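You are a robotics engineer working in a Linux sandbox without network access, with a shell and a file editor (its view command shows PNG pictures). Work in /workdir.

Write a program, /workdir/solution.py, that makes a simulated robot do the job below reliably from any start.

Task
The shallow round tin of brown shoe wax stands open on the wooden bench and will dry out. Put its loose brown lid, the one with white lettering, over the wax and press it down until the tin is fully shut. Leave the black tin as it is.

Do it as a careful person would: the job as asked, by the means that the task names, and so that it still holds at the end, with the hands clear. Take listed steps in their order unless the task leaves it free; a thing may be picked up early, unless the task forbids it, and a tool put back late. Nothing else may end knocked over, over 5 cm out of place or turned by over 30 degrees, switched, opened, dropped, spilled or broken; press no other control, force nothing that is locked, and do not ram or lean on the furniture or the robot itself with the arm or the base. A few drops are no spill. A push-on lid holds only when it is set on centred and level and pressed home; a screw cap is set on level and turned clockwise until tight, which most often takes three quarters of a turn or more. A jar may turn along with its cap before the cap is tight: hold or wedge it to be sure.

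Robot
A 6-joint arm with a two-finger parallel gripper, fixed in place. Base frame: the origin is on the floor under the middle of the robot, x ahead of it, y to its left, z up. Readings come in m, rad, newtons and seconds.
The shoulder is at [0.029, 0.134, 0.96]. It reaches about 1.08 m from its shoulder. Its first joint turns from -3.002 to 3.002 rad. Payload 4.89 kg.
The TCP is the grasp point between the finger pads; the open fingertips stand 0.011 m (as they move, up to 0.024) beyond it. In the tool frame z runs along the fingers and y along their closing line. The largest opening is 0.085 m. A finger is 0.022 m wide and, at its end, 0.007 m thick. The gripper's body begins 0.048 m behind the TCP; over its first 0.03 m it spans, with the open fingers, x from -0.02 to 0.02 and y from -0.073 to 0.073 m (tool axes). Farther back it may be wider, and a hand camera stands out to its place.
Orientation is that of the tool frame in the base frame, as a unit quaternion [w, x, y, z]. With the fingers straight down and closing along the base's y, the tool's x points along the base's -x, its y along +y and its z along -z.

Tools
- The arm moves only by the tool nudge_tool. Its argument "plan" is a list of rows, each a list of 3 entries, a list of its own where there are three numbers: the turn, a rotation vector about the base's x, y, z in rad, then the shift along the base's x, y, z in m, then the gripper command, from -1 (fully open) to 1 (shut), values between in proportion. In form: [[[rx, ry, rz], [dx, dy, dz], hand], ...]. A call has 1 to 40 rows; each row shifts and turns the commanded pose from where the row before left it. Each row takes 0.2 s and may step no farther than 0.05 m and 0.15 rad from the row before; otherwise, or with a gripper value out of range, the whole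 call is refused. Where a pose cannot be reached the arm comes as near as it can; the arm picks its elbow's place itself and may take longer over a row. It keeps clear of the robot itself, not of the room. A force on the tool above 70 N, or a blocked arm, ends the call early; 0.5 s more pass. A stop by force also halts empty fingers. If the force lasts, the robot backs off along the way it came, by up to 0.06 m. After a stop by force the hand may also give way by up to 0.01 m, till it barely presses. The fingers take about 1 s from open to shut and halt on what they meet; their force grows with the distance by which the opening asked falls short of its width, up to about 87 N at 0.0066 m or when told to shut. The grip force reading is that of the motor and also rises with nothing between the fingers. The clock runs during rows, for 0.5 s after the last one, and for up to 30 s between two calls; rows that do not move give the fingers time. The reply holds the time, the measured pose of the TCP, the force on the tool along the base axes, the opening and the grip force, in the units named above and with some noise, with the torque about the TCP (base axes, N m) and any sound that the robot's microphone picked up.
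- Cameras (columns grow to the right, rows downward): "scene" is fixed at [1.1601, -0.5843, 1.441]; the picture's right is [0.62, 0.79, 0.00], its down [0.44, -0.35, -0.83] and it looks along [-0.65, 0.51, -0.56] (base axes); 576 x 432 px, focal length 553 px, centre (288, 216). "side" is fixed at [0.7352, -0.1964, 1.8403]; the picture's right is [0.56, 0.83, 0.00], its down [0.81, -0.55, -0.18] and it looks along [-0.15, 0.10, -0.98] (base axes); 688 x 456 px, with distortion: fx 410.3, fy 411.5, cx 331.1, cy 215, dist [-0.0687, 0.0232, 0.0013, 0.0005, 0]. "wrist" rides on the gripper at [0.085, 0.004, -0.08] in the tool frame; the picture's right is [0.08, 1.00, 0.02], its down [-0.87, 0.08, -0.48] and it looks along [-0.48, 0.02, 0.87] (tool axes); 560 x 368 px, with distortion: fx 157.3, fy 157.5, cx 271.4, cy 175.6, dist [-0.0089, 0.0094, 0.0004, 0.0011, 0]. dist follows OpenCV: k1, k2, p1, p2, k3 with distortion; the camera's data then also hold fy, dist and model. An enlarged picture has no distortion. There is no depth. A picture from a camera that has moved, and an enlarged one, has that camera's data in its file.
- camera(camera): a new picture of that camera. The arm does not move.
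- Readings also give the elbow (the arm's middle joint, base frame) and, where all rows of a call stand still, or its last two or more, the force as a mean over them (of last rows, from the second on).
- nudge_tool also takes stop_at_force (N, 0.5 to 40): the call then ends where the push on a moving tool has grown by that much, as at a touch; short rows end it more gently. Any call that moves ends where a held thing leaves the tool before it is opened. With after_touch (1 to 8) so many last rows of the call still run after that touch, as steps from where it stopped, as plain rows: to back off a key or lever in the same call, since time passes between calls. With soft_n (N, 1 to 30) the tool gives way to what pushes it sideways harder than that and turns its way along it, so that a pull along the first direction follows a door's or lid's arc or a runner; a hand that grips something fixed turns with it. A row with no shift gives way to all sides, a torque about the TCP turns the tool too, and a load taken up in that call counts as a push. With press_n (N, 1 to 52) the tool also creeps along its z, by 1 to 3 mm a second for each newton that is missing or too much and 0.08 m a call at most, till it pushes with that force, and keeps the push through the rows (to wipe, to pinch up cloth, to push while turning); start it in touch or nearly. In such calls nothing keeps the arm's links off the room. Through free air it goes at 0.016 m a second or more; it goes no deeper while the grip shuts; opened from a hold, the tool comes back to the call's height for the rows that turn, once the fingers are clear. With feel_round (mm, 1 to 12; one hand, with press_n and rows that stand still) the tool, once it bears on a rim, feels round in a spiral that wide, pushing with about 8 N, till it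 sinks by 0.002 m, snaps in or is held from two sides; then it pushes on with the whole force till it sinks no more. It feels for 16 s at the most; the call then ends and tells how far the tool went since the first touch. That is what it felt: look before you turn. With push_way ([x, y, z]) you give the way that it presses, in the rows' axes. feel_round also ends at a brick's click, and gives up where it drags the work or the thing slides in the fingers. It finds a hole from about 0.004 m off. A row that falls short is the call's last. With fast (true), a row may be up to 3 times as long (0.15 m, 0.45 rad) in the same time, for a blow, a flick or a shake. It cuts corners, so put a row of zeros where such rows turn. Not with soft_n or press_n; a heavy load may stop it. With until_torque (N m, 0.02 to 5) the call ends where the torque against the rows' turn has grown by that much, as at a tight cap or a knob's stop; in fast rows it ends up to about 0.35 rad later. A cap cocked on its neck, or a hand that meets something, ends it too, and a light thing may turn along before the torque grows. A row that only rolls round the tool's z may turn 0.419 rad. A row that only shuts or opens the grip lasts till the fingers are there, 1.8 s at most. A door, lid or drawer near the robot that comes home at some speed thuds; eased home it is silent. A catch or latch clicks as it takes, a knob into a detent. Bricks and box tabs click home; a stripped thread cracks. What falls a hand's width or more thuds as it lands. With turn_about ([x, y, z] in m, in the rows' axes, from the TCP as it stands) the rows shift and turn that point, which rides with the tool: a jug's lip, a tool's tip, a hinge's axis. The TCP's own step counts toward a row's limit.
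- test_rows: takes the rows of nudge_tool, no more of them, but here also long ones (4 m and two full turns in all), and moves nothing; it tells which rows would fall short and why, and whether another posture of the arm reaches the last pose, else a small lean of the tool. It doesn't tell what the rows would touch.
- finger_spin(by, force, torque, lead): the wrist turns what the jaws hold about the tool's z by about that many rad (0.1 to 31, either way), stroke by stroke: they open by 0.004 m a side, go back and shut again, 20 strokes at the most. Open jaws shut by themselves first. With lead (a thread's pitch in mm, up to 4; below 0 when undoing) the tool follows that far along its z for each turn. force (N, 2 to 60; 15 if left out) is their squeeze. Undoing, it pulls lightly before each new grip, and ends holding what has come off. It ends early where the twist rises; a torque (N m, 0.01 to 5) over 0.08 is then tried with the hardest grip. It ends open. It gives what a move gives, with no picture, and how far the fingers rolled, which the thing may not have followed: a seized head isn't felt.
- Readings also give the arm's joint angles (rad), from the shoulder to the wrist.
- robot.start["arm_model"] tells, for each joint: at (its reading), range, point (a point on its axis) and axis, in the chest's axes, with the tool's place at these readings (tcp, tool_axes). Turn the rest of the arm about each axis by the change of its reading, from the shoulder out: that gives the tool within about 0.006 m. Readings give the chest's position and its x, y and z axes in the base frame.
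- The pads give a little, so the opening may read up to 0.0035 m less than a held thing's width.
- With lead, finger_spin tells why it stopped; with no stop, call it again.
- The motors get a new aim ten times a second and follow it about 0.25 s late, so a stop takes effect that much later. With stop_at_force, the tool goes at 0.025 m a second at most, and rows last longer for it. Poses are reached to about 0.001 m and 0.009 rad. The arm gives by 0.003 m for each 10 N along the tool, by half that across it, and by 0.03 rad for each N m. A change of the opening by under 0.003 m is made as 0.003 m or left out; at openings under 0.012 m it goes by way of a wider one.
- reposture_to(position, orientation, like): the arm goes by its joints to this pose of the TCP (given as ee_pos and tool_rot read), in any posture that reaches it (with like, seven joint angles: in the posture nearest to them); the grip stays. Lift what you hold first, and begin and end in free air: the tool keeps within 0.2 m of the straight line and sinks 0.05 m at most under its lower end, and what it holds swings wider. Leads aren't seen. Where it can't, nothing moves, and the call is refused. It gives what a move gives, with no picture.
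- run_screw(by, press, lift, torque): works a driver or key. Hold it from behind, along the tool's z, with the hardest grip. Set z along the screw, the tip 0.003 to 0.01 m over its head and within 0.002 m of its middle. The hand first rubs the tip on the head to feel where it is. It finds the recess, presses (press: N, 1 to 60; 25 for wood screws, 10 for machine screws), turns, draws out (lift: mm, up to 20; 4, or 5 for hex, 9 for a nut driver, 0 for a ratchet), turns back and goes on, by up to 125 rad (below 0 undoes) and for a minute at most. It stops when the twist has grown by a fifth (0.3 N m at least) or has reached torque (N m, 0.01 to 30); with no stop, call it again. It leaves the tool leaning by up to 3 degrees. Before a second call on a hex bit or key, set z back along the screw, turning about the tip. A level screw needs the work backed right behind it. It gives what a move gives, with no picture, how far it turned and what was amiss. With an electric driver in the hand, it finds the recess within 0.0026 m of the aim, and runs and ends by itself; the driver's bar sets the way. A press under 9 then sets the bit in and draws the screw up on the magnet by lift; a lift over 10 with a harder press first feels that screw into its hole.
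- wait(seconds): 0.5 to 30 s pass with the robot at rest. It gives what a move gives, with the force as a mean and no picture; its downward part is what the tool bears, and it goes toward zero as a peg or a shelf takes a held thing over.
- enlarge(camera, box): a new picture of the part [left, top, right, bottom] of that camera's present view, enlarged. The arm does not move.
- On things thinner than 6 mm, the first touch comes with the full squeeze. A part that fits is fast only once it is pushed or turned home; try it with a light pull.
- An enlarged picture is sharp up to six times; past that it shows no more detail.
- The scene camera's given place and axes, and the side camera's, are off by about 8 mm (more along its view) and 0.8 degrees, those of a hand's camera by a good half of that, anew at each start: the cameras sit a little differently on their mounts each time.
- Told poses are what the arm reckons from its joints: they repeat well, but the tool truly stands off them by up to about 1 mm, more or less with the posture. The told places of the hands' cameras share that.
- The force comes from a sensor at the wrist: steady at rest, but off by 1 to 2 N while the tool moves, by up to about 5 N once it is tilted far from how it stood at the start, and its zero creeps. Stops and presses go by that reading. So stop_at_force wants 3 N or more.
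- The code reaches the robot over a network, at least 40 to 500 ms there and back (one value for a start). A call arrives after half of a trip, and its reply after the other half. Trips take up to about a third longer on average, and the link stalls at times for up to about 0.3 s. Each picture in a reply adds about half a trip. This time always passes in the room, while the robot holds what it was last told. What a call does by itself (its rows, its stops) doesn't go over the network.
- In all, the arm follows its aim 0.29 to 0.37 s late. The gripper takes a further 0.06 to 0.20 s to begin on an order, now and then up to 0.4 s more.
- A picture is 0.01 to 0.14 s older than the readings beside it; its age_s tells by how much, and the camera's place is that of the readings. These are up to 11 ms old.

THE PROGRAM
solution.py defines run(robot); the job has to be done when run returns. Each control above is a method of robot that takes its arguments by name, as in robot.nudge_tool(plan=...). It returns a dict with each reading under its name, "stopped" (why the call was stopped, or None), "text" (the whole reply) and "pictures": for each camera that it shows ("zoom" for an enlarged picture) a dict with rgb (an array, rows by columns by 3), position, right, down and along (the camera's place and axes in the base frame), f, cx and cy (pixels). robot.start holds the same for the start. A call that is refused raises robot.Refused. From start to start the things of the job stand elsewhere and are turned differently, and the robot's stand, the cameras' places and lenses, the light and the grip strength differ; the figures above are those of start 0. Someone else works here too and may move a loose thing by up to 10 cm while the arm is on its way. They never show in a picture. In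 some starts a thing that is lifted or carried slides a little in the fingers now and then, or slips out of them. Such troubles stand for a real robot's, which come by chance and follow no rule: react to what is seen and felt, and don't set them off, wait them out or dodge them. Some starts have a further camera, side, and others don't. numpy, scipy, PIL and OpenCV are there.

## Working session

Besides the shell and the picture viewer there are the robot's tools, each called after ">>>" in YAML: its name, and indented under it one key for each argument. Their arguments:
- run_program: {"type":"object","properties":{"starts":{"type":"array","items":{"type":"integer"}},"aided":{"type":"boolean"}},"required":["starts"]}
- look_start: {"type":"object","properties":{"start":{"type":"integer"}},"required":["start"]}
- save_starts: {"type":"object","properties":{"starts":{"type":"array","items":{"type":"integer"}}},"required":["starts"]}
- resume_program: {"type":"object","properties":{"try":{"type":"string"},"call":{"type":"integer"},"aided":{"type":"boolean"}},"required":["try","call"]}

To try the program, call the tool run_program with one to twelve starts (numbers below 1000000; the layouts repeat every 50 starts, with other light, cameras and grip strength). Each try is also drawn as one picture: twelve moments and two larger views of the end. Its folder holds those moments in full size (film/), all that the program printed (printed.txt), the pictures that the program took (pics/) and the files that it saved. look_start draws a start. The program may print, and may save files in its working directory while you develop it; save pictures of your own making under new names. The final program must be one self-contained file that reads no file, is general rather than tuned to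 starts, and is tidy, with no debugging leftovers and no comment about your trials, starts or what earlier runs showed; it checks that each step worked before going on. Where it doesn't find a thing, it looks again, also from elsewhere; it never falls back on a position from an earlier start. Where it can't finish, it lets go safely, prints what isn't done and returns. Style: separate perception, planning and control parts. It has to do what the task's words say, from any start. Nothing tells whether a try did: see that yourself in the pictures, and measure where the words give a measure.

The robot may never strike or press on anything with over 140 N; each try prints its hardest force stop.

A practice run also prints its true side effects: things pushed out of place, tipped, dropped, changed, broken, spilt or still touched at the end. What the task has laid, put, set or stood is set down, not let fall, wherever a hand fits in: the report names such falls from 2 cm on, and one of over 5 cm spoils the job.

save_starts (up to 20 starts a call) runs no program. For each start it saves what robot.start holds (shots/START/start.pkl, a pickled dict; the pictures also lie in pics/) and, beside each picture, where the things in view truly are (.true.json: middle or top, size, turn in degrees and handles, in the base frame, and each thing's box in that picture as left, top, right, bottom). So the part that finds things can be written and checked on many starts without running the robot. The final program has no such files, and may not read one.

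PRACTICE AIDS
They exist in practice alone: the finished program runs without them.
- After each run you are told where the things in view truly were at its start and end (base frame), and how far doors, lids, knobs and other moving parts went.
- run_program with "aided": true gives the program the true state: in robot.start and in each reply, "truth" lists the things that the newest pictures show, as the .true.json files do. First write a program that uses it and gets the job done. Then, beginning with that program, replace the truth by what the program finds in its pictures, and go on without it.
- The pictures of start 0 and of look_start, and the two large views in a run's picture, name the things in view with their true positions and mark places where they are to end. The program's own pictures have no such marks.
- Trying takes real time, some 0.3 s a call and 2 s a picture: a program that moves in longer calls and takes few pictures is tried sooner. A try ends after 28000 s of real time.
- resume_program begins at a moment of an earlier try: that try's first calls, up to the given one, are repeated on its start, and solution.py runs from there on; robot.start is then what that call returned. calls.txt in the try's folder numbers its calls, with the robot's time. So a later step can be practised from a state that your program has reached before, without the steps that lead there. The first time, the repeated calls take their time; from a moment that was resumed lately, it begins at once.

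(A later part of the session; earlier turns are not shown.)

```bash
cd /workdir && cat dev/core.py
```

```text
"""Shut the open tin of brown shoe wax with its loose brown lid.

The wax and the lid's label are both brown discs within a ring of bare metal, and only the label has
lettering. The fixed cameras tell roughly where they are; the hand camera, calibrated on the lid,
measures them. The lid is taken by its rim, measured again in the hand, set on centred and level, and
pressed home with the shut fingers.
"""
from dataclasses import dataclass, replace

import cv2
import numpy as np
from scipy import ndimage
from scipy.optimize import least_squares
from scipy.spatial.transform import Rotation

UP = np.array([0.0, 0.0, 1.0])
LID, TIN = "lid", "tin"

# Nominal sizes of the things (m).
DISC_RADIUS = 0.035
LID_WIDTH = 0.077
LID_HEIGHT = 0.008
TIN_HEIGHT = 0.016
USUAL_BENCH_HEIGHT = 0.9  # only the plane in which the search begins

CENTRED = 0.002  # m between the middles of lid and tin
LEVEL = 0.09  # rad

# The gripper (m); the tips' lengths count from the TCP.
FULL_OPENING = 0.085
FINGER_HALF_WIDTH = 0.011
TIP_OPEN, TIP_ON_LID, TIP_SHUT = 0.011, 0.0142, 0.024


class Setback(Exception):
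    """A step did not work; the job goes on from a new look."""


def apart(a, b):
    """Horizontal distance between two points."""
    return float(np.hypot(a[0] - b[0], a[1] - b[1]))


def course(a, b):
    """The angle from the base's x of the horizontal way from a to b."""
    return float(np.arctan2(b[1] - a[1], b[0] - a[0]))


def rms(values):
    return float(np.sqrt(np.mean(np.square(values))))


def direction(angle):
    """Horizontal unit vector(s) at the given angle(s) from the base's x."""
    return np.stack([np.cos(angle), np.sin(angle), np.zeros_like(angle)], -1)


# ---------------------------------------------------------------------------------------------------
# Perception
# ---------------------------------------------------------------------------------------------------

class View:
    """A picture with its camera. `error` corrects the told pose: a shift and a turn in camera axes."""

    def __init__(self, picture, error=(0.0,) * 6):
        told = Rotation.from_matrix(np.column_stack([picture[k] for k in ("right", "down", "along")]))
        self.origin = np.asarray(picture["position"]) + told.apply(error[:3])
        self.axes = (told * Rotation.from_rotvec(error[3:])).as_matrix()
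        self.focal = np.array([picture["f"], picture.get("fy", picture["f"])])
        self.middle = np.array([picture["cx"], picture["cy"]])
        self.dist = picture.get("dist", (0.0,) * 5)
        self.rgb = picture["rgb"]
        self.size = np.array(self.rgb.shape[1::-1])

    def project(self, points):
        """Pixels of base-frame points; those beyond the lens's field come out far off the picture."""
        local = (points - self.origin) @ self.axes
        depth = np.maximum(local[..., 2], 1e-3)
        x, y = local[..., 0] / depth, local[..., 1] / depth
        r2 = x * x + y * y
        k1, k2, p1, p2, k3 = self.dist
        gain = 1 + r2 * (k1 + r2 * (k2 + r2 * k3))
        bent = np.stack([x * gain + 2 * p1 * x * y + p2 * (r2 + 2 * x * x),
                         y * gain + 2 * p2 * x * y + p1 * (r2 + 2 * y * y)], -1)
        beyond = (r2 > 6) | (1 + r2 * (3 * k1 + 5 * k2 * r2) < 0.2)
        return np.where(beyond[..., None], -1e4, bent * self.focal + self.middle)

    def shows(self, pixels):
        return np.all((pixels >= 1) & (pixels <= self.size - 2), -1)

    def sample(self, points):
        """Log colours at a 2-D array of points, and which of the points are in the picture."""
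        pixels = self.project(points).astype(np.float32)
        colours = cv2.remap(self.rgb.astype(np.float32), pixels, None, cv2.INTER_LINEAR,
                            borderMode=cv2.BORDER_REPLICATE)
        return np.log(colours + 15), self.shows(pixels)

    def box_round(self, place, radius):
        """The box for enlarging a level circle, or None if too little of it is in view."""
        pixels = self.project(place + radius * direction(np.linspace(0, 2 * np.pi, 72)))
        shown = self.shows(pixels)
        if shown.mean() < 0.5:
            return None
        return [int(v) for v in (*pixels[shown].min(0), *np.ceil(pixels[shown].max(0)))]

    def circle_misfit(self, pixels, centre, radius, normal=UP):
        """How far the rays through undistorted pixels pass outside a circle, in mm at nominal size."""
        rays = np.column_stack([(pixels - self.middle) / self.focal, np.ones(len(pixels))]) @ self.axes.T
        hits = self.origin + rays * ((centre - self.origin) @ normal / (rays @ normal))[:, None]
        return (np.linalg.norm(hits - centre, axis=1) / radius - 1) * DISC_RADIUS * 1000


@dataclass
class Outline:
    """The edge of a brown disc in an enlarged picture."""
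    kind: str
    picture: dict
    pixels: np.ndarray
    near: np.ndarray


@dataclass
class Disc:
    """The top face of the lid or of the wax, in the base frame."""
    kind: str
    centre: np.ndarray
    normal: np.ndarray

    @property
    def tilt(self):
        return float(np.arccos(min(1.0, self.normal[2])))


def covers(lid, tin, within):
    """Whether the lid lies level on the tin, centred to within that distance."""
    gap = lid.centre[2] - LID_HEIGHT - tin.centre[2]
    return lid.tilt < LEVEL and abs(gap) < 0.004 and apart(lid.centre, tin.centre) < within


def level_grid(middle, half, step):
    ticks = np.arange(-half, half, step)
    return middle + np.stack(np.meshgrid(ticks, ticks, [0.0]), -1)[:, :, 0]


def slope(image):
    """The gradient per pixel, as complex numbers."""
    smooth = cv2.GaussianBlur(image, (0, 0), 0.8)
    return cv2.Scharr(smooth, -1, 1, 0, scale=1 / 32) + 1j * cv2.Scharr(smooth, -1, 0, 1, scale=1 / 32)


def ring_mean(field, radius, order):
    """Mean of a complex field on a ring round each pixel, turned back by `order` times the angle."""
    ticks = np.arange(-int(radius) - 4, int(radius) + 5)
    offset = ticks[None] + 1j * ticks[:, None]
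    ring = np.exp(-0.5 * ((abs(offset) - radius) / 0.85) ** 2)
    ring /= ring.sum()
    angle = order * np.angle(offset)
    return sum(cv2.filter2D(part.astype(np.float32), -1, ring * wave, borderType=cv2.BORDER_CONSTANT)
               for part, wave in ((field.real, np.cos(angle)), (field.imag, np.sin(angle))))


def redness(tone):
    return tone[..., 0] - (tone[..., 1] + tone[..., 2]) / 2


def find_rounds(view, middle, half):
    """Places of round things of a tin's size in the level plane through `middle`, clearest first."""
    step = 0.002
    grid = level_grid(middle, half, step)
    tone, seen = view.sample(grid)
    grey = tone.mean(-1, keepdims=True)
    edges = (slope(grey + 2.5 * (tone - grey)) ** 2).sum(-1)
    edges *= ndimage.binary_erosion(seen, iterations=2) / (abs(edges) + 0.06 ** 2)
    score = np.max([ring_mean(edges, radius / step, 2) for radius in np.arange(0.031, 0.044, step)], 0)
    score /= np.maximum(ring_mean(seen.astype(complex), DISC_RADIUS / step, 0), 0.6)
    peaks = (score == ndimage.maximum_filter(score, 31)) & (score > 0.66)
    return list(grid[peaks][np.argsort(-score[peaks])])


def follow_edge(view, centre, radius):
    """Points where brown gives way to metal near a level circle, and their share of the full round."""
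    angle = np.linspace(0, 2 * np.pi, 720, endpoint=False)
    spokes = direction(angle)
    shapes = np.column_stack([np.ones_like(angle), spokes[:, :2], direction(2 * angle)[:, :2]])
    damping = np.diag([0.1, 0.1, 0.1, 3.0, 3.0])
    oval = np.full(len(angle), radius)
    for band in (0.004, 0.003, 0.002, 0.0015):
        across = np.arange(-band - 0.001, band + 0.001, 0.00005)
        tone, seen = view.sample(centre + (oval[:, None] + across)[..., None] * spokes[:, None])
        red = ndimage.gaussian_filter1d(redness(tone), 3, axis=0, mode="wrap")
        fall = -ndimage.gaussian_filter1d(red, 5, axis=1, order=1) * (abs(across) <= band)
        found = oval + across[fall.argmax(1)]
        clear = seen.all(1) & (fall.max(1) > 0.003)
        for tolerance in (band, 0.001, 0.0006, 0.0004, 0.0003):
            weighted = shapes.T * (clear / (1 + ((found - oval) / tolerance) ** 4))
            oval = oval + shapes @ np.linalg.solve(weighted @ shapes + damping, weighted @ (found - oval))
    good = clear & (abs(found - oval) < 0.0004)
    return (centre + found[:, None] * spokes)[good][::3], good.mean()


def trace_disc(picture, guess):
    """The outline of the brown disc near `guess`, or None if there is none."""
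    view = View(picture)
    step = 0.0006
    grid = level_grid(guess, 0.075, step)
    tone, seen = view.sample(grid)
    fall = -slope(redness(tone))
    fall *= seen / (abs(fall) + 0.02)
    radii = np.arange(0.028, 0.043, step)
    scores = np.array([ring_mean(fall, radius / step, 1) for radius in radii])
    size, row, column = np.unravel_index(scores.argmax(), scores.shape)
    centre, radius = grid[row, column], radii[size]
    edge, share = follow_edge(view, centre, radius)
    face = seen & (np.linalg.norm(grid - centre, axis=-1) < 0.75 * radius)
    if share < 0.5 or not face.any():
        return None
    sides, _ = view.sample(centre + (edge - centre) * np.array([0.965, 1.025])[:, None, None])
    inside, outside = redness(sides)
    if np.median(inside - outside) < 0.1 or np.median(redness(tone)[face]) < 0.12:
        return None
    strokes = cv2.morphologyEx(cv2.GaussianBlur(tone[..., 1], (0, 0), 0.7), cv2.MORPH_TOPHAT, np.ones((9, 9)))
    lettered = np.percentile(strokes[face], 93) > 0.18
    return Outline(LID if lettered else TIN, picture, view.project(edge), centre)


def fit_disc(outline, error, radius):
    """The disc of known radius that gives this outline, or None. It counts as level if a level one fits."""
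    view = View(outline.picture, error)

    def misfit(x):
        return np.r_[view.circle_misfit(outline.pixels, x[:3], radius, np.r_[x[3:], 1.0]), x[3:] / 0.3]

    level = least_squares(lambda x: view.circle_misfit(outline.pixels, x, radius), outline.near, x_scale=0.001)
    if rms(level.fun) < (0.2 if outline.kind == LID else 0.6):
        return Disc(outline.kind, level.x, UP)
    tilted = min((least_squares(misfit, np.r_[level.x, tilt], x_scale=[0.001] * 3 + [0.02] * 2)
                  for tilt in ((0, 0), (0.3, 0), (-0.3, 0), (0, 0.3), (0, -0.3))), key=lambda fit: fit.cost)
    if outline.kind == TIN or rms(tilted.fun[:-2]) > 0.25:
        return None
    normal = np.r_[tilted.x[3:], 1.0]
    return Disc(LID, tilted.x[:3], normal / np.linalg.norm(normal))


def fit_camera_error(outlines):
    """The hand camera's pose error and the radius that best fit views of one level disc, and the misfit."""
    def misfits(x):
        return [View(o.picture, x[:6]).circle_misfit(o.pixels, x[7:], x[6]) for o in outlines]

    def with_priors(x):
        return np.r_[np.concatenate(misfits(x)) / 1.5, x[:3] / 0.004, x[3:6] / 0.007, (x[6] - DISC_RADIUS) / 0.0005]

    fit = least_squares(with_priors, np.r_[np.zeros(6), DISC_RADIUS, outlines[0].near], x_scale=0.001)
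    return fit.x[:6], fit.x[6], max(rms(m) for m in misfits(fit.x))


class Eyes:
    """Takes pictures and remembers where the things were last seen in this run."""

    def __init__(self, robot, arm):
        self.robot, self.arm = robot, arm
        self.pictures = robot.start["pictures"]
        self.fixed = [name for name in ("scene", "side") if name in self.pictures]
        wrist, to_tool = self.pictures["wrist"], arm.rotation.inv()
        self.mount_axes = {k: to_tool.apply(wrist[k]) for k in ("right", "down", "along")}
        self.mount_place = to_tool.apply(wrist["position"] - arm.position)
        self.error = np.zeros(6)
        self.radius = DISC_RADIUS
        self.calibrated = False
        self.level = USUAL_BENCH_HEIGHT
        self.seen = {}
        self.rounds = []

    @property
    def others(self):
        """Places of the round things nearby that are neither the lid nor the brown tin."""
        return [p for p in self.rounds if all(apart(p, disc.centre) > 0.025 for disc in self.seen.values())]

    def view(self, camera):
        """A camera's present geometry, without a new picture."""
        if camera != "wrist":
            return View(self.pictures[camera])
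        pose = {k: self.arm.rotation.apply(axis) for k, axis in self.mount_axes.items()}
        pose["position"] = self.arm.position + self.arm.rotation.apply(self.mount_place)
        return View({**self.pictures["wrist"], **pose}, self.error)

    def outline(self, place, camera="wrist"):
        box = self.view(camera).box_round(place, 0.056)
        if box is None:
            return None
        return trace_disc(self.robot.enlarge(camera=camera, box=box)["pictures"]["zoom"], place)

    def examine(self, place, camera="wrist"):
        """The lid or the wax as it is now seen near `place`, or None."""
        outline = self.outline(place, camera)
        if outline is None:
            return None
        disc = fit_disc(outline, self.error if camera == "wrist" else np.zeros(6), self.radius)
        if disc is None or abs(disc.centre[2] - self.level) > 0.07:
            return None
        self.seen[disc.kind] = disc
        return disc

    def measure(self, kind, place):
        disc = self.examine(place)
        return disc if disc and disc.kind == kind else None

    def survey(self, camera):
        """Looks at the round things within reach: the discs by kind, and the places of the others."""
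        picture = self.robot.camera(camera=camera)["pictures"][camera]
        if camera == "wrist":
            places = find_rounds(View(picture, self.error), np.r_[self.arm.position[:2], self.level], 0.4)
        else:
            places = find_rounds(View(picture), np.array([0.35, 0.0, self.level]), 1.0)
        discs, others = {}, []
        for place in [p for p in places if 0.4 < np.hypot(*p[:2]) < 1.2][:5]:
            disc = self.examine(place, camera)
            if disc:
                discs[disc.kind] = disc
            else:
                others.append(place)
            if len(discs) == 2 and others:
                break
        if camera == "wrist":
            self.rounds = others
        return discs, others

    def calibrate(self, outlines):
        """Corrects the hand camera from views of the lid lying on the bench."""
        error, radius, misfit = fit_camera_error(outlines)
        if misfit > 0.7 or np.linalg.norm(error[:3]) > 0.02:
            raise Setback("the views of the lid do not agree")
        self.error, self.radius, self.calibrated = error, radius, True
        lid = fit_disc(outlines[-1], error, radius)
        if lid:
            self.seen[LID] = lid
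            self.level = lid.centre[2] - LID_HEIGHT + TIN_HEIGHT


# ---------------------------------------------------------------------------------------------------
# Planning
# ---------------------------------------------------------------------------------------------------

LEANS = np.radians(np.arange(0, 51, 2.5))
< truncated lines 345-522 >
...stopped"]:
                break
        return self.reading["stopped"]

    def stand(self, rows, **options):
        return self.send([(np.zeros(3), np.zeros(3))] * rows, **options)

    def travel(self, goal, step=0.04, **options):
        """Goes straight to a pose; tells why it was stopped, or None."""
        start = self.pose
        shift, spin, lean = goal.position - start.position, goal.heading - start.heading, goal.lean - start.lean
        count = 1 + int(max(np.linalg.norm(shift) / step, (abs(spin) + np.linalg.norm(lean)) / 0.11))
        turns = [Pose(start.position, start.heading + spin * t, start.lean + lean * t).rotation
                 for t in np.linspace(0, 1, count + 1)]
        lag = (turns[0].inv() * self.rotation).as_rotvec()
        turns = [turn * Rotation.from_rotvec(lag * (1 - i / count)) for i, turn in enumerate(turns)]
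        stopped = self.send([((b * a.inv()).as_rotvec(), shift / count) for a, b in zip(turns, turns[1:])], **options)
        done = 1.0
        if stopped:
            done = np.argmin([(turn.inv() * self.rotation).magnitude() for turn in turns]) / count
        self.aim = Pose(self.position, start.heading + spin * done, start.lean + lean * done)
        return stopped

    def move(self, goal, step=0.04, within=0.003):
        """Goes to a pose through free air, and makes up for what it falls short."""
        for _ in range(3):
            stopped = self.travel(goal, step)
            if stopped:
                raise Setback(f"a move was cut short ({stopped})")
            if np.linalg.norm(goal.position - self.position) < within:
                return
        if np.linalg.norm(goal.position - self.position) > 0.004:
            raise Setback("the arm does not get to its aim")

    def rise_to(self, height, step=0.04):
        if self.position[2] < height - 0.003:
            self.move(self.pose.shifted(UP * (height - self.position[2])), step)

    def feel_down(self, goal):
        """Goes slowly down to a pose; tells whether it touched something on the way."""
        return self.travel(goal, 0.003, stop_at_force=TOUCH_FORCE) is not None

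    def set_opening(self, opening):
        self.hand = float(np.clip(1 - 2 * opening / FULL_OPENING, -1, 1))
        self.stand(2)


class Job:
    """Looks at how things stand, does the step that is due and checks it, until the tin is shut."""

    def __init__(self, robot):
        self.refused = robot.Refused
        self.arm = Arm(robot)
        self.eyes = Eyes(robot, self.arm)
        self.planner = Planner(robot.start)
        self.lay_at = None  # where the lid last lay on the bench
        self.taken_at = None  # the pose of the grasp while the fingers are closed on the lid
        self.in_hand = None  # the middle of the held lid's top, in the tool frame

    def run(self):
        """Returns None once the tin is shut, or else what went wrong last."""
        problem = "the lid does not stay centred on the tin"
        for _ in range(ROUNDS):
            try:
                if self.advance():
                    return None
            except (Setback, self.refused) as setback:
                problem = str(setback)
                self.let_go()
        return problem

    def advance(self):
        """Does the next part of the job; tells whether the tin is shut."""
        if not self.eyes.calibrated:
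            self.calibrate()
        lid, tin = self.look()
        if self.arm.snapped and covers(lid, tin, 2 * CENTRED):
            return True
        if lid.tilt > LEVEL:
            self.push_flat(lid, tin)
            return False
        self.pick_up(lid, tin)
        tin = self.carry_to_tin()
        self.set_on(tin)
        lid = self.locate(LID)
        if not covers(lid, tin, CENTRED):
            raise Setback("the lid does not lie centred and level on the tin")
        self.press_home(lid, tin)
        return True

    # Looking

    def go_over(self, pose):
        """Goes to a pose above the things without sweeping across the bench."""
        self.arm.rise_to(min(pose.position[2], self.eyes.level + 0.05))
        self.arm.move(pose)

    def vantages(self, kind, spin):
        """Poses from which the hand camera may find the thing, the likeliest first."""
        def over(place, lean=0.0):
            place = np.r_[place[:2], self.eyes.level]
            try:
                yield self.planner.viewing(place, spin, lean, (0.01, 0.0, 0.13))
            except Setback:
                return

        if kind in self.eyes.seen:
            yield from over(self.eyes.seen[kind].centre)
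        for lookout in self.planner.lookouts(self.eyes.level):
            unknown = []
            for camera in self.eyes.fixed:
                discs, others = self.eyes.survey(camera)
                unknown += [p for p in others[:2] if all(apart(p, q) > 0.06 for q in unknown)]
                if kind in discs:
                    yield from over(discs[kind].centre)
                    yield from over(discs[kind].centre, 0.5)
            for place in unknown:
                yield from over(place)
            yield lookout

    def search(self, kind, spin=0.0):
        for pose in self.vantages(kind, spin):
            self.go_over(pose)
            discs, _ = self.eyes.survey("wrist")
            if kind in discs:
                return discs[kind]
        raise Setback(f"the brown {kind} is not to be seen")

    def locate(self, kind):
        """Measures a thing from close by, and searches for it if it is not where it was last seen."""
        disc = self.eyes.seen.get(kind)
        for least_lean in (0.0, 0.0, 0.5):
            place = (disc or self.search(kind)).centre
            self.go_over(self.planner.viewing(place, least_lean=least_lean))
            disc = self.eyes.measure(kind, place)
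            if disc:
                return disc
        raise Setback(f"the brown {kind} cannot be measured")

    def look(self):
        """The lid and the tin as they are now; a tin that is hidden under the lid is taken as last seen."""
        lid = self.locate(LID)
        raised = lid.centre[2] > self.eyes.level - 0.004
        if not raised:
            self.lay_at = lid.centre
        discs, _ = self.eyes.survey("wrist")
        if TIN in discs:
            return lid, discs[TIN]
        if raised:
            if TIN not in self.eyes.seen or apart(self.eyes.seen[TIN].centre, lid.centre) > LID_WIDTH:
                self.eyes.seen[TIN] = Disc(TIN, np.r_[lid.centre[:2], self.eyes.level], UP)
            return lid, self.eyes.seen[TIN]
        tin = self.locate(TIN)
        return self.locate(LID), tin

    def calibrate(self):
        place = self.search(LID, spin=CALIBRATION_VIEWS[0][0]).centre
        outlines = []
        for spin, lean, tool_point in CALIBRATION_VIEWS:
            for more in (0.0, 0.25):
                self.go_over(self.planner.viewing(place, spin + 2 * more, lean + more, tool_point))
                outline = self.eyes.outline(place)
                if outline and outline.kind == LID:
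                    outlines.append(outline)
                    break
            else:
                raise Setback("the lid was lost from view")
        self.eyes.calibrate(outlines)
        self.lay_at = place

    # Handling the lid

    @property
    def lid_width(self):
        return LID_WIDTH * self.eyes.radius / DISC_RADIUS

    def grips_lid(self):
        reading = self.arm.reading
        return abs(reading["opening"] - self.lid_width) < 0.004 and reading["grip_force"] > 5

    def held_lid(self):
        """Measures the lid in the fingers."""
        place = self.arm.position + self.arm.rotation.apply(self.in_hand)
        lid = self.eyes.measure(LID, place) if self.grips_lid() else None
        if lid is None or np.linalg.norm(lid.centre - place) > 0.02:
            raise Setback("the lid is not in the fingers")
        self.in_hand = self.arm.rotation.inv().apply(lid.centre - self.arm.position)
        return lid

    def push_flat(self, lid, tin):
        """Pushes a lid that leans on a tin away from it by its raised edge, till it lies on the bench."""
        support = min([tin.centre, *self.eyes.others], key=lambda p: apart(p, lid.centre))
        if apart(support, lid.centre) > LID_WIDTH + 0.005:
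            raise Setback("the lid does not lie flat")
        top = np.r_[support[:2], tin.centre[2] + (0.003 if support is tin.centre else 0.003 + LID_HEIGHT)]
        away = direction(course(support, lid.centre))
        behind = apart(support, lid.centre) - LID_WIDTH / 2 - 0.025
        begin, end = self.planner.fingertips(top + behind * away, top + 0.036 * away)
        self.arm.set_opening(0.0)
        self.go_over(begin.shifted(0.03 * UP))
        if self.arm.feel_down(begin) or self.arm.travel(end, 0.004, stop_at_force=2 * TOUCH_FORCE):
            raise Setback("the leaning lid cannot be pushed flat")
        self.arm.move(end.shifted(0.025 * UP))
        self.arm.set_opening(FULL_OPENING)

    def pick_up(self, lid, tin):
        arm = self.arm
        grasp = self.planner.grasp(lid, tin, self.eyes.others)
        self.go_over(grasp.shifted(CARRY_HEIGHT * UP))
        again = self.eyes.measure(LID, lid.centre)
        if again is None or np.linalg.norm(again.centre - lid.centre) > 0.004:
            raise Setback("the lid has moved")
        grasp, lid = grasp.shifted(again.centre - lid.centre), again
        arm.move(grasp.shifted((LID_HEIGHT + 0.002) * UP), 0.02, within=0.0015)
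        if lid.centre[2] < tin.centre[2]:
            grasp = self.grasp_by_touch(grasp)
        elif arm.feel_down(grasp):
            raise Setback("the fingers met something beside the lid")
        self.taken_at = grasp
        arm.set_opening(self.lid_width - SQUEEZE)
        if not self.grips_lid():
            raise Setback("the fingers missed the lid")
        self.in_hand = arm.rotation.inv().apply(lid.centre - arm.position)
        arm.snapped = False
        underside = lid.centre[2] - LID_HEIGHT - (tin.centre[2] - TIN_HEIGHT)
        arm.move(grasp.shifted(max(CARRY_HEIGHT - underside, 0.008) * UP), 0.012)
        self.held_lid()

    def grasp_by_touch(self, grasp):
        """Touches the bench round the lid, and backs off by what the fingertips advance in closing."""
        gap = (TIP_ON_LID - TIP_OPEN) * np.cos(np.linalg.norm(grasp.lean)) + 0.001
        touched = self.arm.feel_down(grasp.shifted(-(gap + 0.006) * UP))
        miss = self.arm.position[2] + gap - grasp.position[2]
        if not touched or abs(miss) > 0.0045:
            raise Setback("the fingers did not come down on the bench round the lid")
        grasp = grasp.shifted(miss * UP)
        self.arm.move(grasp, within=0.0015)
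        return grasp

    def carry_to_tin(self):
        """Brings the lid next to the tin and measures the tin from there."""
        lean = np.linalg.norm(self.taken_at.lean)
        for least_angle in (1.3, 1.3, 1.7, 2.0):
            height, place = self.eyes.seen[LID].centre[2], self.eyes.seen[TIN].centre
            place = np.r_[place[:2], self.eyes.level]
            pose = self.planner.holding(place, lean, self.eyes.others, self.arm.pose.heading)
            if pose is None:
                raise Setback("the tin is out of reach with this grasp")
            spot = self.planner.beside(place, self.lay_at, pose.heading, least_angle)
            self.arm.move(pose.placing(self.in_hand, np.r_[spot[:2], height]), 0.03)
            tin = self.eyes.measure(TIN, place)
            if tin is None:
                any(TIN in self.eyes.survey(camera)[0] for camera in ["wrist", *self.eyes.fixed])
            self.held_lid()
            if tin and apart(tin.centre, place) < 0.01:
                return tin
        raise Setback("the tin is not where it was")

    def over_tin(self, lid, tin, gap):
        """The pose that holds the lid level and centred, `gap` above the wax."""
        if lid.tilt > 0.3:
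            raise Setback("the lid has swung in the fingers")
        pose = replace(self.arm.pose, lean=self.arm.pose.lean + lid.normal * [1, 1, 0])
        return self.planner.first_reachable([pose.placing(self.in_hand, tin.centre + (LID_HEIGHT + gap) * UP)])

    def set_on(self, tin):
        """Lowers the lid till it rests on the tin, and lets go of it there."""
        arm = self.arm
        arm.move(self.over_tin(self.eyes.seen[LID], tin, CARRY_HEIGHT - TIN_HEIGHT), 0.03)
        lid = self.held_lid()
        for allowed in (0.001, 0.0012, 0.0015):
            pose = self.over_tin(lid, tin, 0.004)
            arm.move(pose, 0.01, within=0.0015)
            touched = arm.feel_down(pose.shifted(-0.009 * UP))
            lid = self.held_lid()
            if not touched or abs(lid.centre[2] - LID_HEIGHT - tin.centre[2]) > 0.004:
                raise Setback("the lid did not come to rest on the tin")
            if arm.snapped or apart(lid.centre, tin.centre) < allowed:
                self.release()
                return
        raise Setback("the lid cannot be centred on the tin")

    def release(self):
        self.arm.set_opening(FULL_OPENING)
        self.taken_at = None

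    def press_home(self, lid, tin):
        """Presses on the lid's middle, harder until it snaps, and checks that it has gone down."""
        arm = self.arm
        above, = self.planner.fingertips(lid.centre + 0.008 * UP)
        arm.set_opening(0.0)
        arm.move(above, 0.02, within=0.0015)
        if not arm.feel_down(above.shifted(-0.014 * UP)):
            raise Setback("the fingers did not meet the lid")
        for force in (25, 40, 52):
            arm.stand(9, press_n=force, push_way=[0, 0, -1])
            if arm.snapped:
                break
        self.ease_off()
        arm.move(above.shifted(0.01 * UP))
        arm.set_opening(FULL_OPENING)
        shut = self.locate(LID)
        sunk = lid.centre[2] - shut.centre[2] > 0.0007
        if not (covers(shut, tin, 2 * CENTRED) and (arm.snapped or sunk)):
            raise Setback("the lid did not snap home")

    def ease_off(self):
        """Takes a push back, straight up, until the tool comes free."""
        height = self.arm.position[2]
        for _ in range(6):
            self.arm.send([(np.zeros(3), 0.008 * UP)] * 2)
            if self.arm.position[2] > height + 0.003:
                return

    def let_go(self):
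        """Sets the lid back down if it is held, opens the fingers and lifts them clear."""
        arm = self.arm
        if self.taken_at and self.grips_lid():
            arm.travel(self.taken_at.shifted(max(0.0, arm.position[2] - self.taken_at.position[2]) * UP), 0.03)
            if self.grips_lid():
                arm.feel_down(self.taken_at.shifted(-0.02 * UP))
        self.release()
        arm.travel(arm.pose.shifted(max(0.0, self.eyes.level + 0.05 - arm.position[2]) * UP))


def run(robot):
    problem = Job(robot).run()
    print(f"Not done: the brown tin is not shut, as {problem}." if problem else "The brown tin is shut.")
```

```bash
cd /workdir && cat dev/wrap.py dev/sum.sh dev/ed.py; echo ------; cat dev/x_tol.py; echo -----; cat dev/x_grip.py; ls dev runs
```

```text
# ======== development wrapper ========
import pickle as _pk, sys as _sys, traceback as _tb
_run = run
_out = []
def _p(*a): _out.append(' '.join(str(x) for x in a))
def _mm(v): return '(' + ' '.join('%.1f' % (1000 * x) for x in v) + ')'
def _who():
    f = _sys._getframe(2); n = []
    while f:
        if isinstance(f.f_locals.get('self'), Job): n.append(f.f_code.co_name)
        f = f.f_back
    return '/'.join(x for x in n[::-1] if x not in ('run', 'advance', 'go_over') and x[0] != '_')
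class _Rob:
    def __init__(s, r): s.r = r; s.start = r.start; s.Refused = r.Refused; s.log = [('start', {}, r.start)]
    def __getattr__(s, n):
        def call(**k):
            try: r = getattr(s.r, n)(**k)
            except s.Refused as e: _p('!! REFUSED', n, e); raise
            s.log.append((n, k, r))
            if 'ee_pos' in r:
                _p('  m', r['time_s'], _who(), _mm(r['ee_pos']), 'F', r['ft_force'], 'o', r['opening'], r['grip_force'], 'el', r['joint angles'][3], k.get('press_n', ''), (r['stopped'] or '')[:60], 'HEARD ' + str(r['heard']) if 'heard' in r else '')
            elif 'heard' in r['text']: _p('HEARD in', n, r['text'])
            return r
        return call
_ex = Eyes.examine
def _examine(self, place, camera='wrist'):
    d = _ex(self, place, camera)
    _p(' see', len(self.robot.log) - 1, _who(), camera, _mm(place), '->', d and (d.kind, _mm(d.centre), round(d.tilt, 3), 'tool', _mm(self.arm.rotation.inv().apply(d.centre - self.arm.position))))
    return d
Eyes.examine = _examine
_td = trace_disc; _traces = []
def trace_disc(picture, guess):
    o = _td(picture, guess); _traces.append((picture, guess, o and o.kind, _who())); return o
_fc = fit_camera_error
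def fit_camera_error(o):
    r = _fc(o); _p('* CAL', _mm(r[0]), 'r %.2f misfit %.2f' % (r[1] * 1000, r[2])); return r
_gr = Planner.grasp
def _grasp(self, lid, *a):
    g = _gr(self, lid, *a); _p('* GRASP lean %.1f spin %.2f' % (np.degrees(np.linalg.norm(g.lean)), g.heading - course(self.base, lid.centre) - 0.2)); return g
Planner.grasp = _grasp
_si = Setback.__init__
def _sinit(self, *a): _si(self, *a); _p('!! SETBACK', _who(), str(a[0])[:90])
Setback.__init__ = _sinit
def _hook(rob): pass
def run(robot):
    rob = _Rob(robot); _hook(rob)
    try: _run(rob)
    except Exception: _p('!! CRASH', _tb.format_exc()); print('CRASH'); raise
    finally:
        open('trace.txt', 'w').write('\n'.join(_out) + '\n'); _pk.dump((rob.log, _traces), open('log.pkl', 'wb'))
for d in "$@"; do echo -n "${d##*start}: "; grep -h -E '^\*|^!!|HEARD' $d/trace.txt | sed -E 's/^  m ([0-9.]+) ([a-z_\/]+) .* el [0-9.]+ ([0-9]*) .*HEARD/\2 \3/; s/^\* CAL \([^)]*\)/CAL/; s/^\* //; s/SETBACK //; s/stopped in row//; s/ spin 0.00//' | cut -c1-110 | tr '\n' ';'; echo; done
import re
class Ed:
    def __init__(s,p='dev/core.py'): s.p=p; s.t=open(p).read()
    def rep(s,a,b):
        assert s.t.count(a)==1,(s.t.count(a),a); s.t=s.t.replace(a,b)
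    def fn(s,name,new):
        m=re.findall(r'^( *)def %s\('%name,s.t,re.M); assert len(m)==1,(name,m); ind=m[0]
        a=re.search(r'^%sdef %s\('%(ind,name),s.t,re.M).start()
        e=re.search(r'\n+(?= {0,%d}[^ \n])|\n*\Z'%len(ind),s.t[a:]).start()+a
        s.t=s.t[:a]+new.strip('\n')+s.t[e:]
    def save(s): open(s.p,'w').write(s.t)
------
def _adv(self):
    if not self.eyes.calibrated: self.calibrate(); self.offs=[0.007,0.005,0.004,0.003,0.002,0.0]
    lid,tin=self.look()
    self.pick_up(lid,tin); tin=self.carry_to_tin()
    off=self.offs.pop(0); fake=Disc(TIN,tin.centre+off*direction(1.0),UP)
    self.set_on(fake); lid=self.locate(LID)
    _p('* BEFORE',_mm(lid.centre-tin.centre),'%.1f'%(1000*apart(lid.centre,tin.centre)))
    try: self.press_home(lid,fake)
    finally: _p('* AFTER',_mm(self.eyes.seen[LID].centre-tin.centre),self.arm.snapped)
    return self.arm.snapped
Job.advance=_adv
-----
def _adv(self):
    global SQUEEZE
    if not self.eyes.calibrated: self.calibrate(); self.sq=[0.012,0.005,0.012,0.005]
    if not self.sq: return True
    lid,tin=self.look(); SQUEEZE=self.sq.pop(0)
    self.pick_up(lid,tin); _p('* SQ',SQUEEZE,self.arm.reading['opening'],self.arm.reading['grip_force'],_mm(self.in_hand))
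    p=self.arm.pose
    for i in range(3):
        self.arm.move(p.shifted([0,-0.08,0]),0.03); self.arm.move(p,0.03)
    l=self.held_lid(); _p('* end',_mm(self.in_hand),round(l.tilt,2))
    self.let_go()
Job.advance=_adv
dev:
core.py
ed.py
exp1.py
geo.py
m_scene_0.png
m_scene_12.png
m_scene_24.png
m_side_0.png
m_side_12.png
m_side_24.png
m_wrist_0.png
m_wrist_12.png
m_wrist_24.png
mont.py
p1.py
p2.py
res.py
sum.sh
t.png
tile.py
trk.py
wrap.py
x_grip.py
x_tol.py
zs.py

runs:
003_start19
004_start19
004_start23
005_start0
005_start15
005_start23
005_start28
006_start1
006_start12
006_start4
007_start10
007_start11
007_start12
007_start2
007_start3
007_start5
007_start6
007_start7
007_start8
007_start9
008_start10
008_start12
008_start23
008_start7
```

```bash
cd /workdir && sed -n 338,530p dev/core.py
```

```text
# ---------------------------------------------------------------------------------------------------
# Planning
# ---------------------------------------------------------------------------------------------------

LEANS = np.radians(np.arange(0, 51, 2.5))
SPINS = np.arange(0.0, 5.65, 0.14)  # turns of the hand that the wrist allows
FINGER_ROOM = 0.052  # wanted from a finger's outer corners to the middle of a neighbouring tin

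# Calibration views: the hand's spin, its least lean, and the lid's place in the tool frame.
CALIBRATION_VIEWS = (
    (2.9, 0.0, (0.01, 0.0, 0.11)),
    (1.45, 0.0, (0.02, 0.04, 0.10)),
    (0.0, 0.0, (0.02, -0.07, 0.13)),
    (0.0, 0.0, (0.035, 0.06, 0.07)),
    (0.0, 0.6, (0.015, 0.0, 0.07)),
)


@dataclass(frozen=True)
class Pose:
    """A pose of the tool with its fingers downward.

    `heading` is the direction of the camera's side of the hand, not wrapped, so that moves stay within
    the wrist's range. `lean` is a horizontal vector: where the fingers lean, and by how many rad.
    """
    position: np.ndarray
    heading: float
    lean: np.ndarray

    @property
    def rotation(self):
        upright = Rotation.from_euler("xz", [np.pi, self.heading])
        return Rotation.from_rotvec(np.cross(self.lean, UP)) * upright

    def shifted(self, shift):
        return replace(self, position=self.position + shift)

    def placing(self, tool_point, target):
        """This orientation, with a point of the tool frame at `target`."""
        return replace(self, position=target - self.rotation.apply(tool_point))


def rim_point(lean):
    """The tool point that belongs at the middle of the lid's underside when the lid is taken.

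    A leaning hand reaches lowest with the near corners of its pads, so the grip moves toward them.
    """
    from_corner = min(FINGER_HALF_WIDTH, 0.0015 / max(np.sin(lean), 1e-6))
    down = np.array([-np.sin(lean), 0.0, np.cos(lean)])
    return [from_corner - FINGER_HALF_WIDTH, 0.0, TIP_ON_LID] + down * (from_corner * np.sin(lean) + 0.001)


class Planner:
    """Chooses reachable poses. The camera is kept on the far side, clear of the bench when the hand leans."""

    def __init__(self, start):
        model = start["arm_model"]
        base, shoulder, _, elbow, wrist, swivel, flange = np.array(model["point"])
        axes = np.array(model["axis"])
        self.base = base + start["chest position"]
        self.span = sum(np.linalg.norm(np.cross(link, axes[1])) for link in (elbow - shoulder, wrist - elbow))
        self.side_offset = (swivel - base) @ axes[1]
        self.wrist_length = abs((flange - swivel) @ axes[5])
        self.hand_length = abs((model["tcp"] - swivel) @ axes[6])

    def reaches(self, pose, margin=0.012):
        """Whether the elbow is still bent at this pose."""
        along = pose.rotation.apply(UP)
        wrist = pose.position - self.hand_length * along - self.base
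        swing = np.arctan2(wrist[1], wrist[0]) - np.arcsin(min(1.0, self.side_offset / np.hypot(*wrist[:2])))
        sideways = direction(swing + np.pi / 2)
        outward = np.cross(along, sideways)
        wrist = wrist - self.wrist_length * outward / np.linalg.norm(outward) - self.side_offset * sideways
        return np.linalg.norm(wrist) < self.span - margin

    def first_reachable(self, poses):
        for margin in (0.012, 0.003):
            for pose in poses:
                if self.reaches(pose, margin):
                    return pose
        raise Setback("the place is out of the arm's reach")

    def hand_at(self, place, lean, spin=0.0):
        """The hand at `place`, leaning about its closing line, which so stays level."""
        heading = course(self.base, place) + 0.2 + spin
        return Pose(place, heading, lean * direction(heading))

    def viewing(self, place, spin=0.0, least_lean=0.0, tool_point=(0.015, 0.0, 0.08)):
        """A pose from which the hand camera sees `place` past the fingers."""
        poses = []
        for lean in LEANS[LEANS >= least_lean]:
            outward = self.hand_at(place, lean)
            pose = replace(outward, heading=outward.heading + spin).placing(tool_point, place)
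            poses.append(pose.shifted(UP * max(0.0, place[2] + 0.055 - pose.position[2])))
        return self.first_reachable(poses)

    def lookouts(self, level):
        """Poses drawn back from the bench, from which the hand camera looks out over it."""
        places = [np.r_[self.base[:2], level + 0.25] + 0.52 * direction(b) for b in (-0.7, -0.1, 0.5)]
        return [self.hand_at(place, 0.75) for place in places]

    @staticmethod
    def room(pose, neighbours):
        """How much of the wanted room the open fingers have."""
        corners = pose.position + pose.rotation.apply(
            [[x, y, 0.0] for x in (-FINGER_HALF_WIDTH, FINGER_HALF_WIDTH) for y in (-0.051, 0.051)])
        return min([FINGER_ROOM] + [apart(c, n) for c in corners for n in neighbours])

    def holding(self, place, lean, neighbours, heading, margin=0.003):
        """A pose round a lid standing at `place`, with room for the fingers and near `heading`, or None."""
        poses = [self.hand_at(place, lean, spin).placing(rim_point(lean), place) for spin in SPINS]
        return max((pose for pose in poses if self.reaches(pose.shifted(0.03 * UP), margin)), default=None,
                   key=lambda pose: self.room(pose, neighbours) - 0.0005 * abs(pose.heading - heading))

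    def grasp(self, lid, tin, others):
        """The most upright grasp of the lid with which it can also be set level on the tin."""
        underside = lid.centre - LID_HEIGHT * UP
        neighbours = others if lid.centre[2] > tin.centre[2] else [tin.centre, *others]
        for margin, room in ((0.012, 0.049), (0.004, 0.041)):
            for lean in LEANS:
                take = self.holding(underside, lean, neighbours, course(self.base, underside), margin)
                put = take and self.holding(tin.centre, lean, others, take.heading, margin)
                if put and min(self.room(take, neighbours), self.room(put, others)) >= room:
                    return take
        raise Setback("no grasp of the lid is within reach and leaves the fingers room")

    @staticmethod
    def beside(place, toward, heading, least_angle):
        """A spot next to the tin from which a hand holding the lid sees the wax: not right beyond it."""
        angle = (course(place, toward) - heading + np.pi) % (2 * np.pi) - np.pi
        return place + 0.105 * direction(heading + np.copysign(max(abs(angle), least_angle), angle))

    def fingertips(self, *places):
        """Poses of one orientation with the lowest part of the shut fingertips at each of the places."""
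        farthest = max(places, key=lambda p: apart(p, self.base))
        pose = self.first_reachable(
            [self.hand_at(farthest, lean).placing([-0.01 if lean else 0.0, 0.0, TIP_SHUT], farthest + 0.02 * UP)
             for lean in LEANS if lean == 0 or lean > 0.15])
        return [pose.shifted(place - farthest - 0.02 * UP) for place in places]


# ---------------------------------------------------------------------------------------------------
# Control
# ---------------------------------------------------------------------------------------------------

ROUNDS = 12
MOST_ROWS = 40
CARRY_HEIGHT = 0.03  # of the lid's underside over the bench: just above a shut tin
SQUEEZE = 0.005
TOUCH_FORCE = 4.5


class Arm:
    """Moves the tool and keeps its latest readings."""

    def __init__(self, robot):
        self.robot = robot
        self.reading = robot.start
        self.hand = -1.0
        self.snapped = False
        camera_side = self.rotation.apply([1.0, 0.0, 0.0])
        self.aim = Pose(self.position, np.arctan2(camera_side[1], camera_side[0]) % (2 * np.pi), np.zeros(3))

    @property
    def position(self):
        return np.array(self.reading["ee_pos"])

    @property
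    def rotation(self):
        w, x, y, z = self.reading["tool_rot"]
        return Rotation.from_quat([x, y, z, w])

    @property
    def pose(self):
        return replace(self.aim, position=self.position)

    def send(self, steps, **options):
        """Runs (turn, shift) steps; tells why they were stopped, or None."""
        plan = [[[float(v) for v in turn], [float(v) for v in shift], self.hand] for turn, shift in steps]
        for first in range(0, len(plan), MOST_ROWS):
            self.reading = self.robot.nudge_tool(plan=plan[first:first + MOST_ROWS], **options)
            self.snapped |= "snap" in str(self.reading.get("heard", ""))
            if self.reading["stopped"]:
                break
        return self.reading["stopped"]

    def stand(self, rows, **options):
        return self.send([(np.zeros(3), np.zeros(3))] * rows, **options)

    def travel(self, goal, step=0.04, **options):
        """Goes straight to a pose; tells why it was stopped, or None."""
        start = self.pose
```

```bash
cd /workdir && bash dev/sum.sh runs/006*; ls runs/006_start1; for s in 1 4 12; do echo == $s; grep -n -E 'press_home|BEFORE|AFTER' runs/006_start$s/trace.txt | tail -22 | cut -c1-170; done
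```

```text
1: CAL r 34.90 misfit 0.17;GRASP lean 15.0;BEFORE (3.6 5.1 8.5) 6.3;!! press_home the lid did not snap home;AFTER (3.5 5.5 8.5) False;GRASP lean 0.0;BEFORE (2.5 4.2 8.4) 4.9;!! press_home the lid did not snap home;AFTER (2.8 4.3 8.6) False;GRASP lean 0.0;BEFORE (2.6 2.7 8.3) 3.7;!! press_home the lid did not snap home;AFTER (2.5 2.1 8.4) False;GRASP lean 0.0;BEFORE (1.5 2.6 8.4) 3.0;press_home/ease_off  snap;AFTER (1.1 3.2 8.3) True;
12: CAL r 34.96 misfit 0.14;GRASP lean 0.0;!! set_on a move was cut short ( 4: the held thing left the tool; the commanded pose i;GRASP lean 0.0;!! pick_up the fingers missed the lid;GRASP lean 0.0;!! pick_up the fingers missed the lid;GRASP lean 0.0;!! pick_up the fingers missed the lid;GRASP lean 0.0;!! pick_up the fingers missed the lid;GRASP lean 0.0;!! pick_up the lid has moved;GRASP lean 0.0;!! pick_up the fingers missed the lid;GRASP lean 0.0;!! pick_up the fingers missed the lid;GRASP lean 0.0;!! pick_up the fingers missed the lid;GRASP lean 0.0;!! pick_up the fingers missed the lid;GRASP lean 0.0;!! pick_up the fingers missed the lid;GRASP lean 0.0;!! pick_up the lid has moved;
4: CAL r 34.91 misfit 0.12;GRASP lean 22.5;BEFORE (4.0 5.9 8.6) 7.1;!! press_home the lid did not snap home;AFTER (3.9 5.9 8.5) False;GRASP lean 17.5;BEFORE (2.1 4.2 8.6) 4.7;!! press_home the lid did not snap home;AFTER (1.9 4.0 8.4) False;GRASP lean 17.5;BEFORE (1.8 3.2 8.6) 3.6;!! press_home the lid did not snap home;AFTER (1.2 3.7 8.5) False;GRASP lean 17.5;BEFORE (1.4 2.3 8.3) 2.7;press_home/ease_off  snap;AFTER (1.4 2.8 8.6) True;
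calls.txt
film
film.png
log.pkl
pics
printed.txt
solution.py
trace.txt
== 1
140:  m 162.3 press_home/ease_off (793.2 -384.4 944.0) F [0.2, 0.5, -0.6] o 0.0 67.1 el 0.808   
141:  m 163.3 press_home (792.9 -383.0 944.6) F [-0.3, -0.9, -1.5] o 0.0 67.6 el 0.812   
142:  m 165.6 press_home (792.8 -383.3 944.3) F [0.5, -0.3, -0.9] o 0.0852 0.1 el 0.812   
143:  m 166.8 press_home/locate (778.3 -379.7 982.2) F [-0.1, -0.5, -0.7] o 0.0852 0.0 el 0.819   
144: see 143 press_home/locate wrist (793.0 -383.9 902.7) -> ('lid', '(793.0 -384.5 902.8)', 0.0, 'tool', '(15.5 0.1 79.4)')
145:!! SETBACK press_home the lid did not snap home
146:* AFTER (2.5 2.1 8.4) False
173:* BEFORE (1.5 2.6 8.4) 3.0
174:  m 193.2 press_home (777.6 -380.4 983.6) F [-0.3, 0.6, -1.1] o 0.0 77.5 el 0.812   
175:  m 194.6 press_home (792.0 -384.4 934.0) F [0.3, -0.3, -0.5] o 0.0 77.0 el 0.833   
176:  m 196.4 press_home (792.2 -384.8 926.6) F [-0.1, 0.0, 0.0] o 0.0 86.4 el 0.843  stopped in row 5: the force on the tool changed by as much a 
177:  m 198.9 press_home (793.1 -385.5 926.0) F [-0.6, 1.1, 25.6] o 0.0 86.4 el 0.846 25  
178:  m 201.5 press_home (793.4 -385.6 925.9) F [-0.6, -0.3, 38.9] o 0.0 86.5 el 0.85 40  
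179:  m 204.0 press_home (793.9 -385.4 925.5) F [-1.7, 0.5, 52.7] o 0.0 86.0 el 0.852 52  
180:  m 205.2 press_home/ease_off (793.8 -385.2 925.8) F [1.7, -1.4, 24.8] o 0.0 86.7 el 0.841   
181:  m 206.3 press_home/ease_off (792.5 -384.7 927.1) F [-0.5, 0.6, -0.3] o 0.0 75.7 el 0.834   HEARD snap
182:  m 207.5 press_home/ease_off (792.7 -384.7 942.6) F [0.3, -0.6, -1.2] o 0.0 76.7 el 0.806   
183:  m 208.4 press_home (791.7 -384.4 944.9) F [0.0, 0.1, -0.8] o 0.0 76.3 el 0.808   
184:  m 210.7 press_home (791.6 -384.1 945.1) F [-0.3, 0.5, -0.3] o 0.0852 0.1 el 0.817   
185:  m 211.9 press_home/locate (777.8 -380.3 982.8) F [-0.6, -0.3, -0.4] o 0.0852 0.2 el 0.824   
186: see 182 press_home/locate wrist (792.0 -384.4 902.8) -> ('lid', '(791.6 -383.8 902.8)', 0.0, 'tool', '(14.1 -0.7 80.1)')
187:* AFTER (1.1 3.2 8.3) True
== 4
134:  m 173.8 press_home/ease_off (952.5 -338.7 949.9) F [-0.1, -0.2, -0.3] o 0.0 39.6 el 0.522   
135:  m 174.8 press_home (953.8 -338.4 957.0) F [0.8, -1.0, 0.2] o 0.0 39.6 el 0.48   
136:  m 177.3 press_home (953.7 -338.5 957.0) F [0.8, -0.8, -0.2] o 0.0853 0.1 el 0.48   
137:  m 178.6 press_home/locate (919.9 -333.5 988.0) F [-0.2, -0.3, 0.5] o 0.0853 0.1 el 0.403   
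138: see 137 press_home/locate wrist (952.0 -338.4 912.5) -> ('lid', '(951.4 -337.9 912.4)', 0.0, 'tool', '(14.5 -0.6 80.7)')
139:!! SETBACK press_home the lid did not snap home
140:* AFTER (1.2 3.7 8.5) False
166:* BEFORE (1.4 2.3 8.3) 2.7
167:  m 208.8 press_home (920.3 -335.0 987.5) F [0.8, -1.2, 0.7] o 0.0 34.8 el 0.377   
168:  m 210.3 press_home (953.0 -339.6 946.5) F [0.1, -1.0, 0.1] o 0.0 34.8 el 0.508   
169:  m 212.1 press_home (953.0 -339.7 938.1) F [1.4, -1.5, 1.2] o 0.0 38.9 el 0.525  stopped in row 5: the force on the tool changed by as much a 
170:  m 214.8 press_home (952.9 -340.1 937.4) F [0.6, -0.1, 24.3] o 0.0 38.9 el 0.552 25  
171:  m 217.5 press_home (953.1 -340.4 937.1) F [0.3, 0.3, 39.6] o 0.0 39.0 el 0.564 40  
172:  m 220.2 press_home (953.4 -340.4 936.9) F [0.2, 0.2, 52.4] o 0.0 39.1 el 0.576 52  
173:  m 221.4 press_home/ease_off (953.8 -340.7 937.2) F [1.2, -1.4, 30.8] o 0.0 39.5 el 0.552   
174:  m 222.7 press_home/ease_off (953.6 -340.5 937.7) F [1.2, -2.3, 7.8] o 0.0 39.0 el 0.529   
175:  m 224.0 press_home/ease_off (953.1 -339.2 948.7) F [-0.2, -0.2, 0.1] o 0.0 35.0 el 0.501   HEARD snap
176:  m 225.0 press_home (953.5 -340.3 955.8) F [0.5, -0.5, -0.2] o 0.0 34.6 el 0.478   
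177:  m 227.5 press_home (953.0 -340.3 955.8) F [0.6, -0.7, 0.3] o 0.0853 0.0 el 0.492   
178:  m 228.7 press_home/locate (920.2 -334.1 987.5) F [1.2, -0.2, -0.9] o 0.0853 0.2 el 0.405   
179: see 175 press_home/locate wrist (951.8 -339.5 912.2) -> ('lid', '(951.8 -338.9 912.5)', 0.0, 'tool', '(14.9 -0.7 80.1)')
180:* AFTER (1.4 2.8 8.6) True
== 12
```

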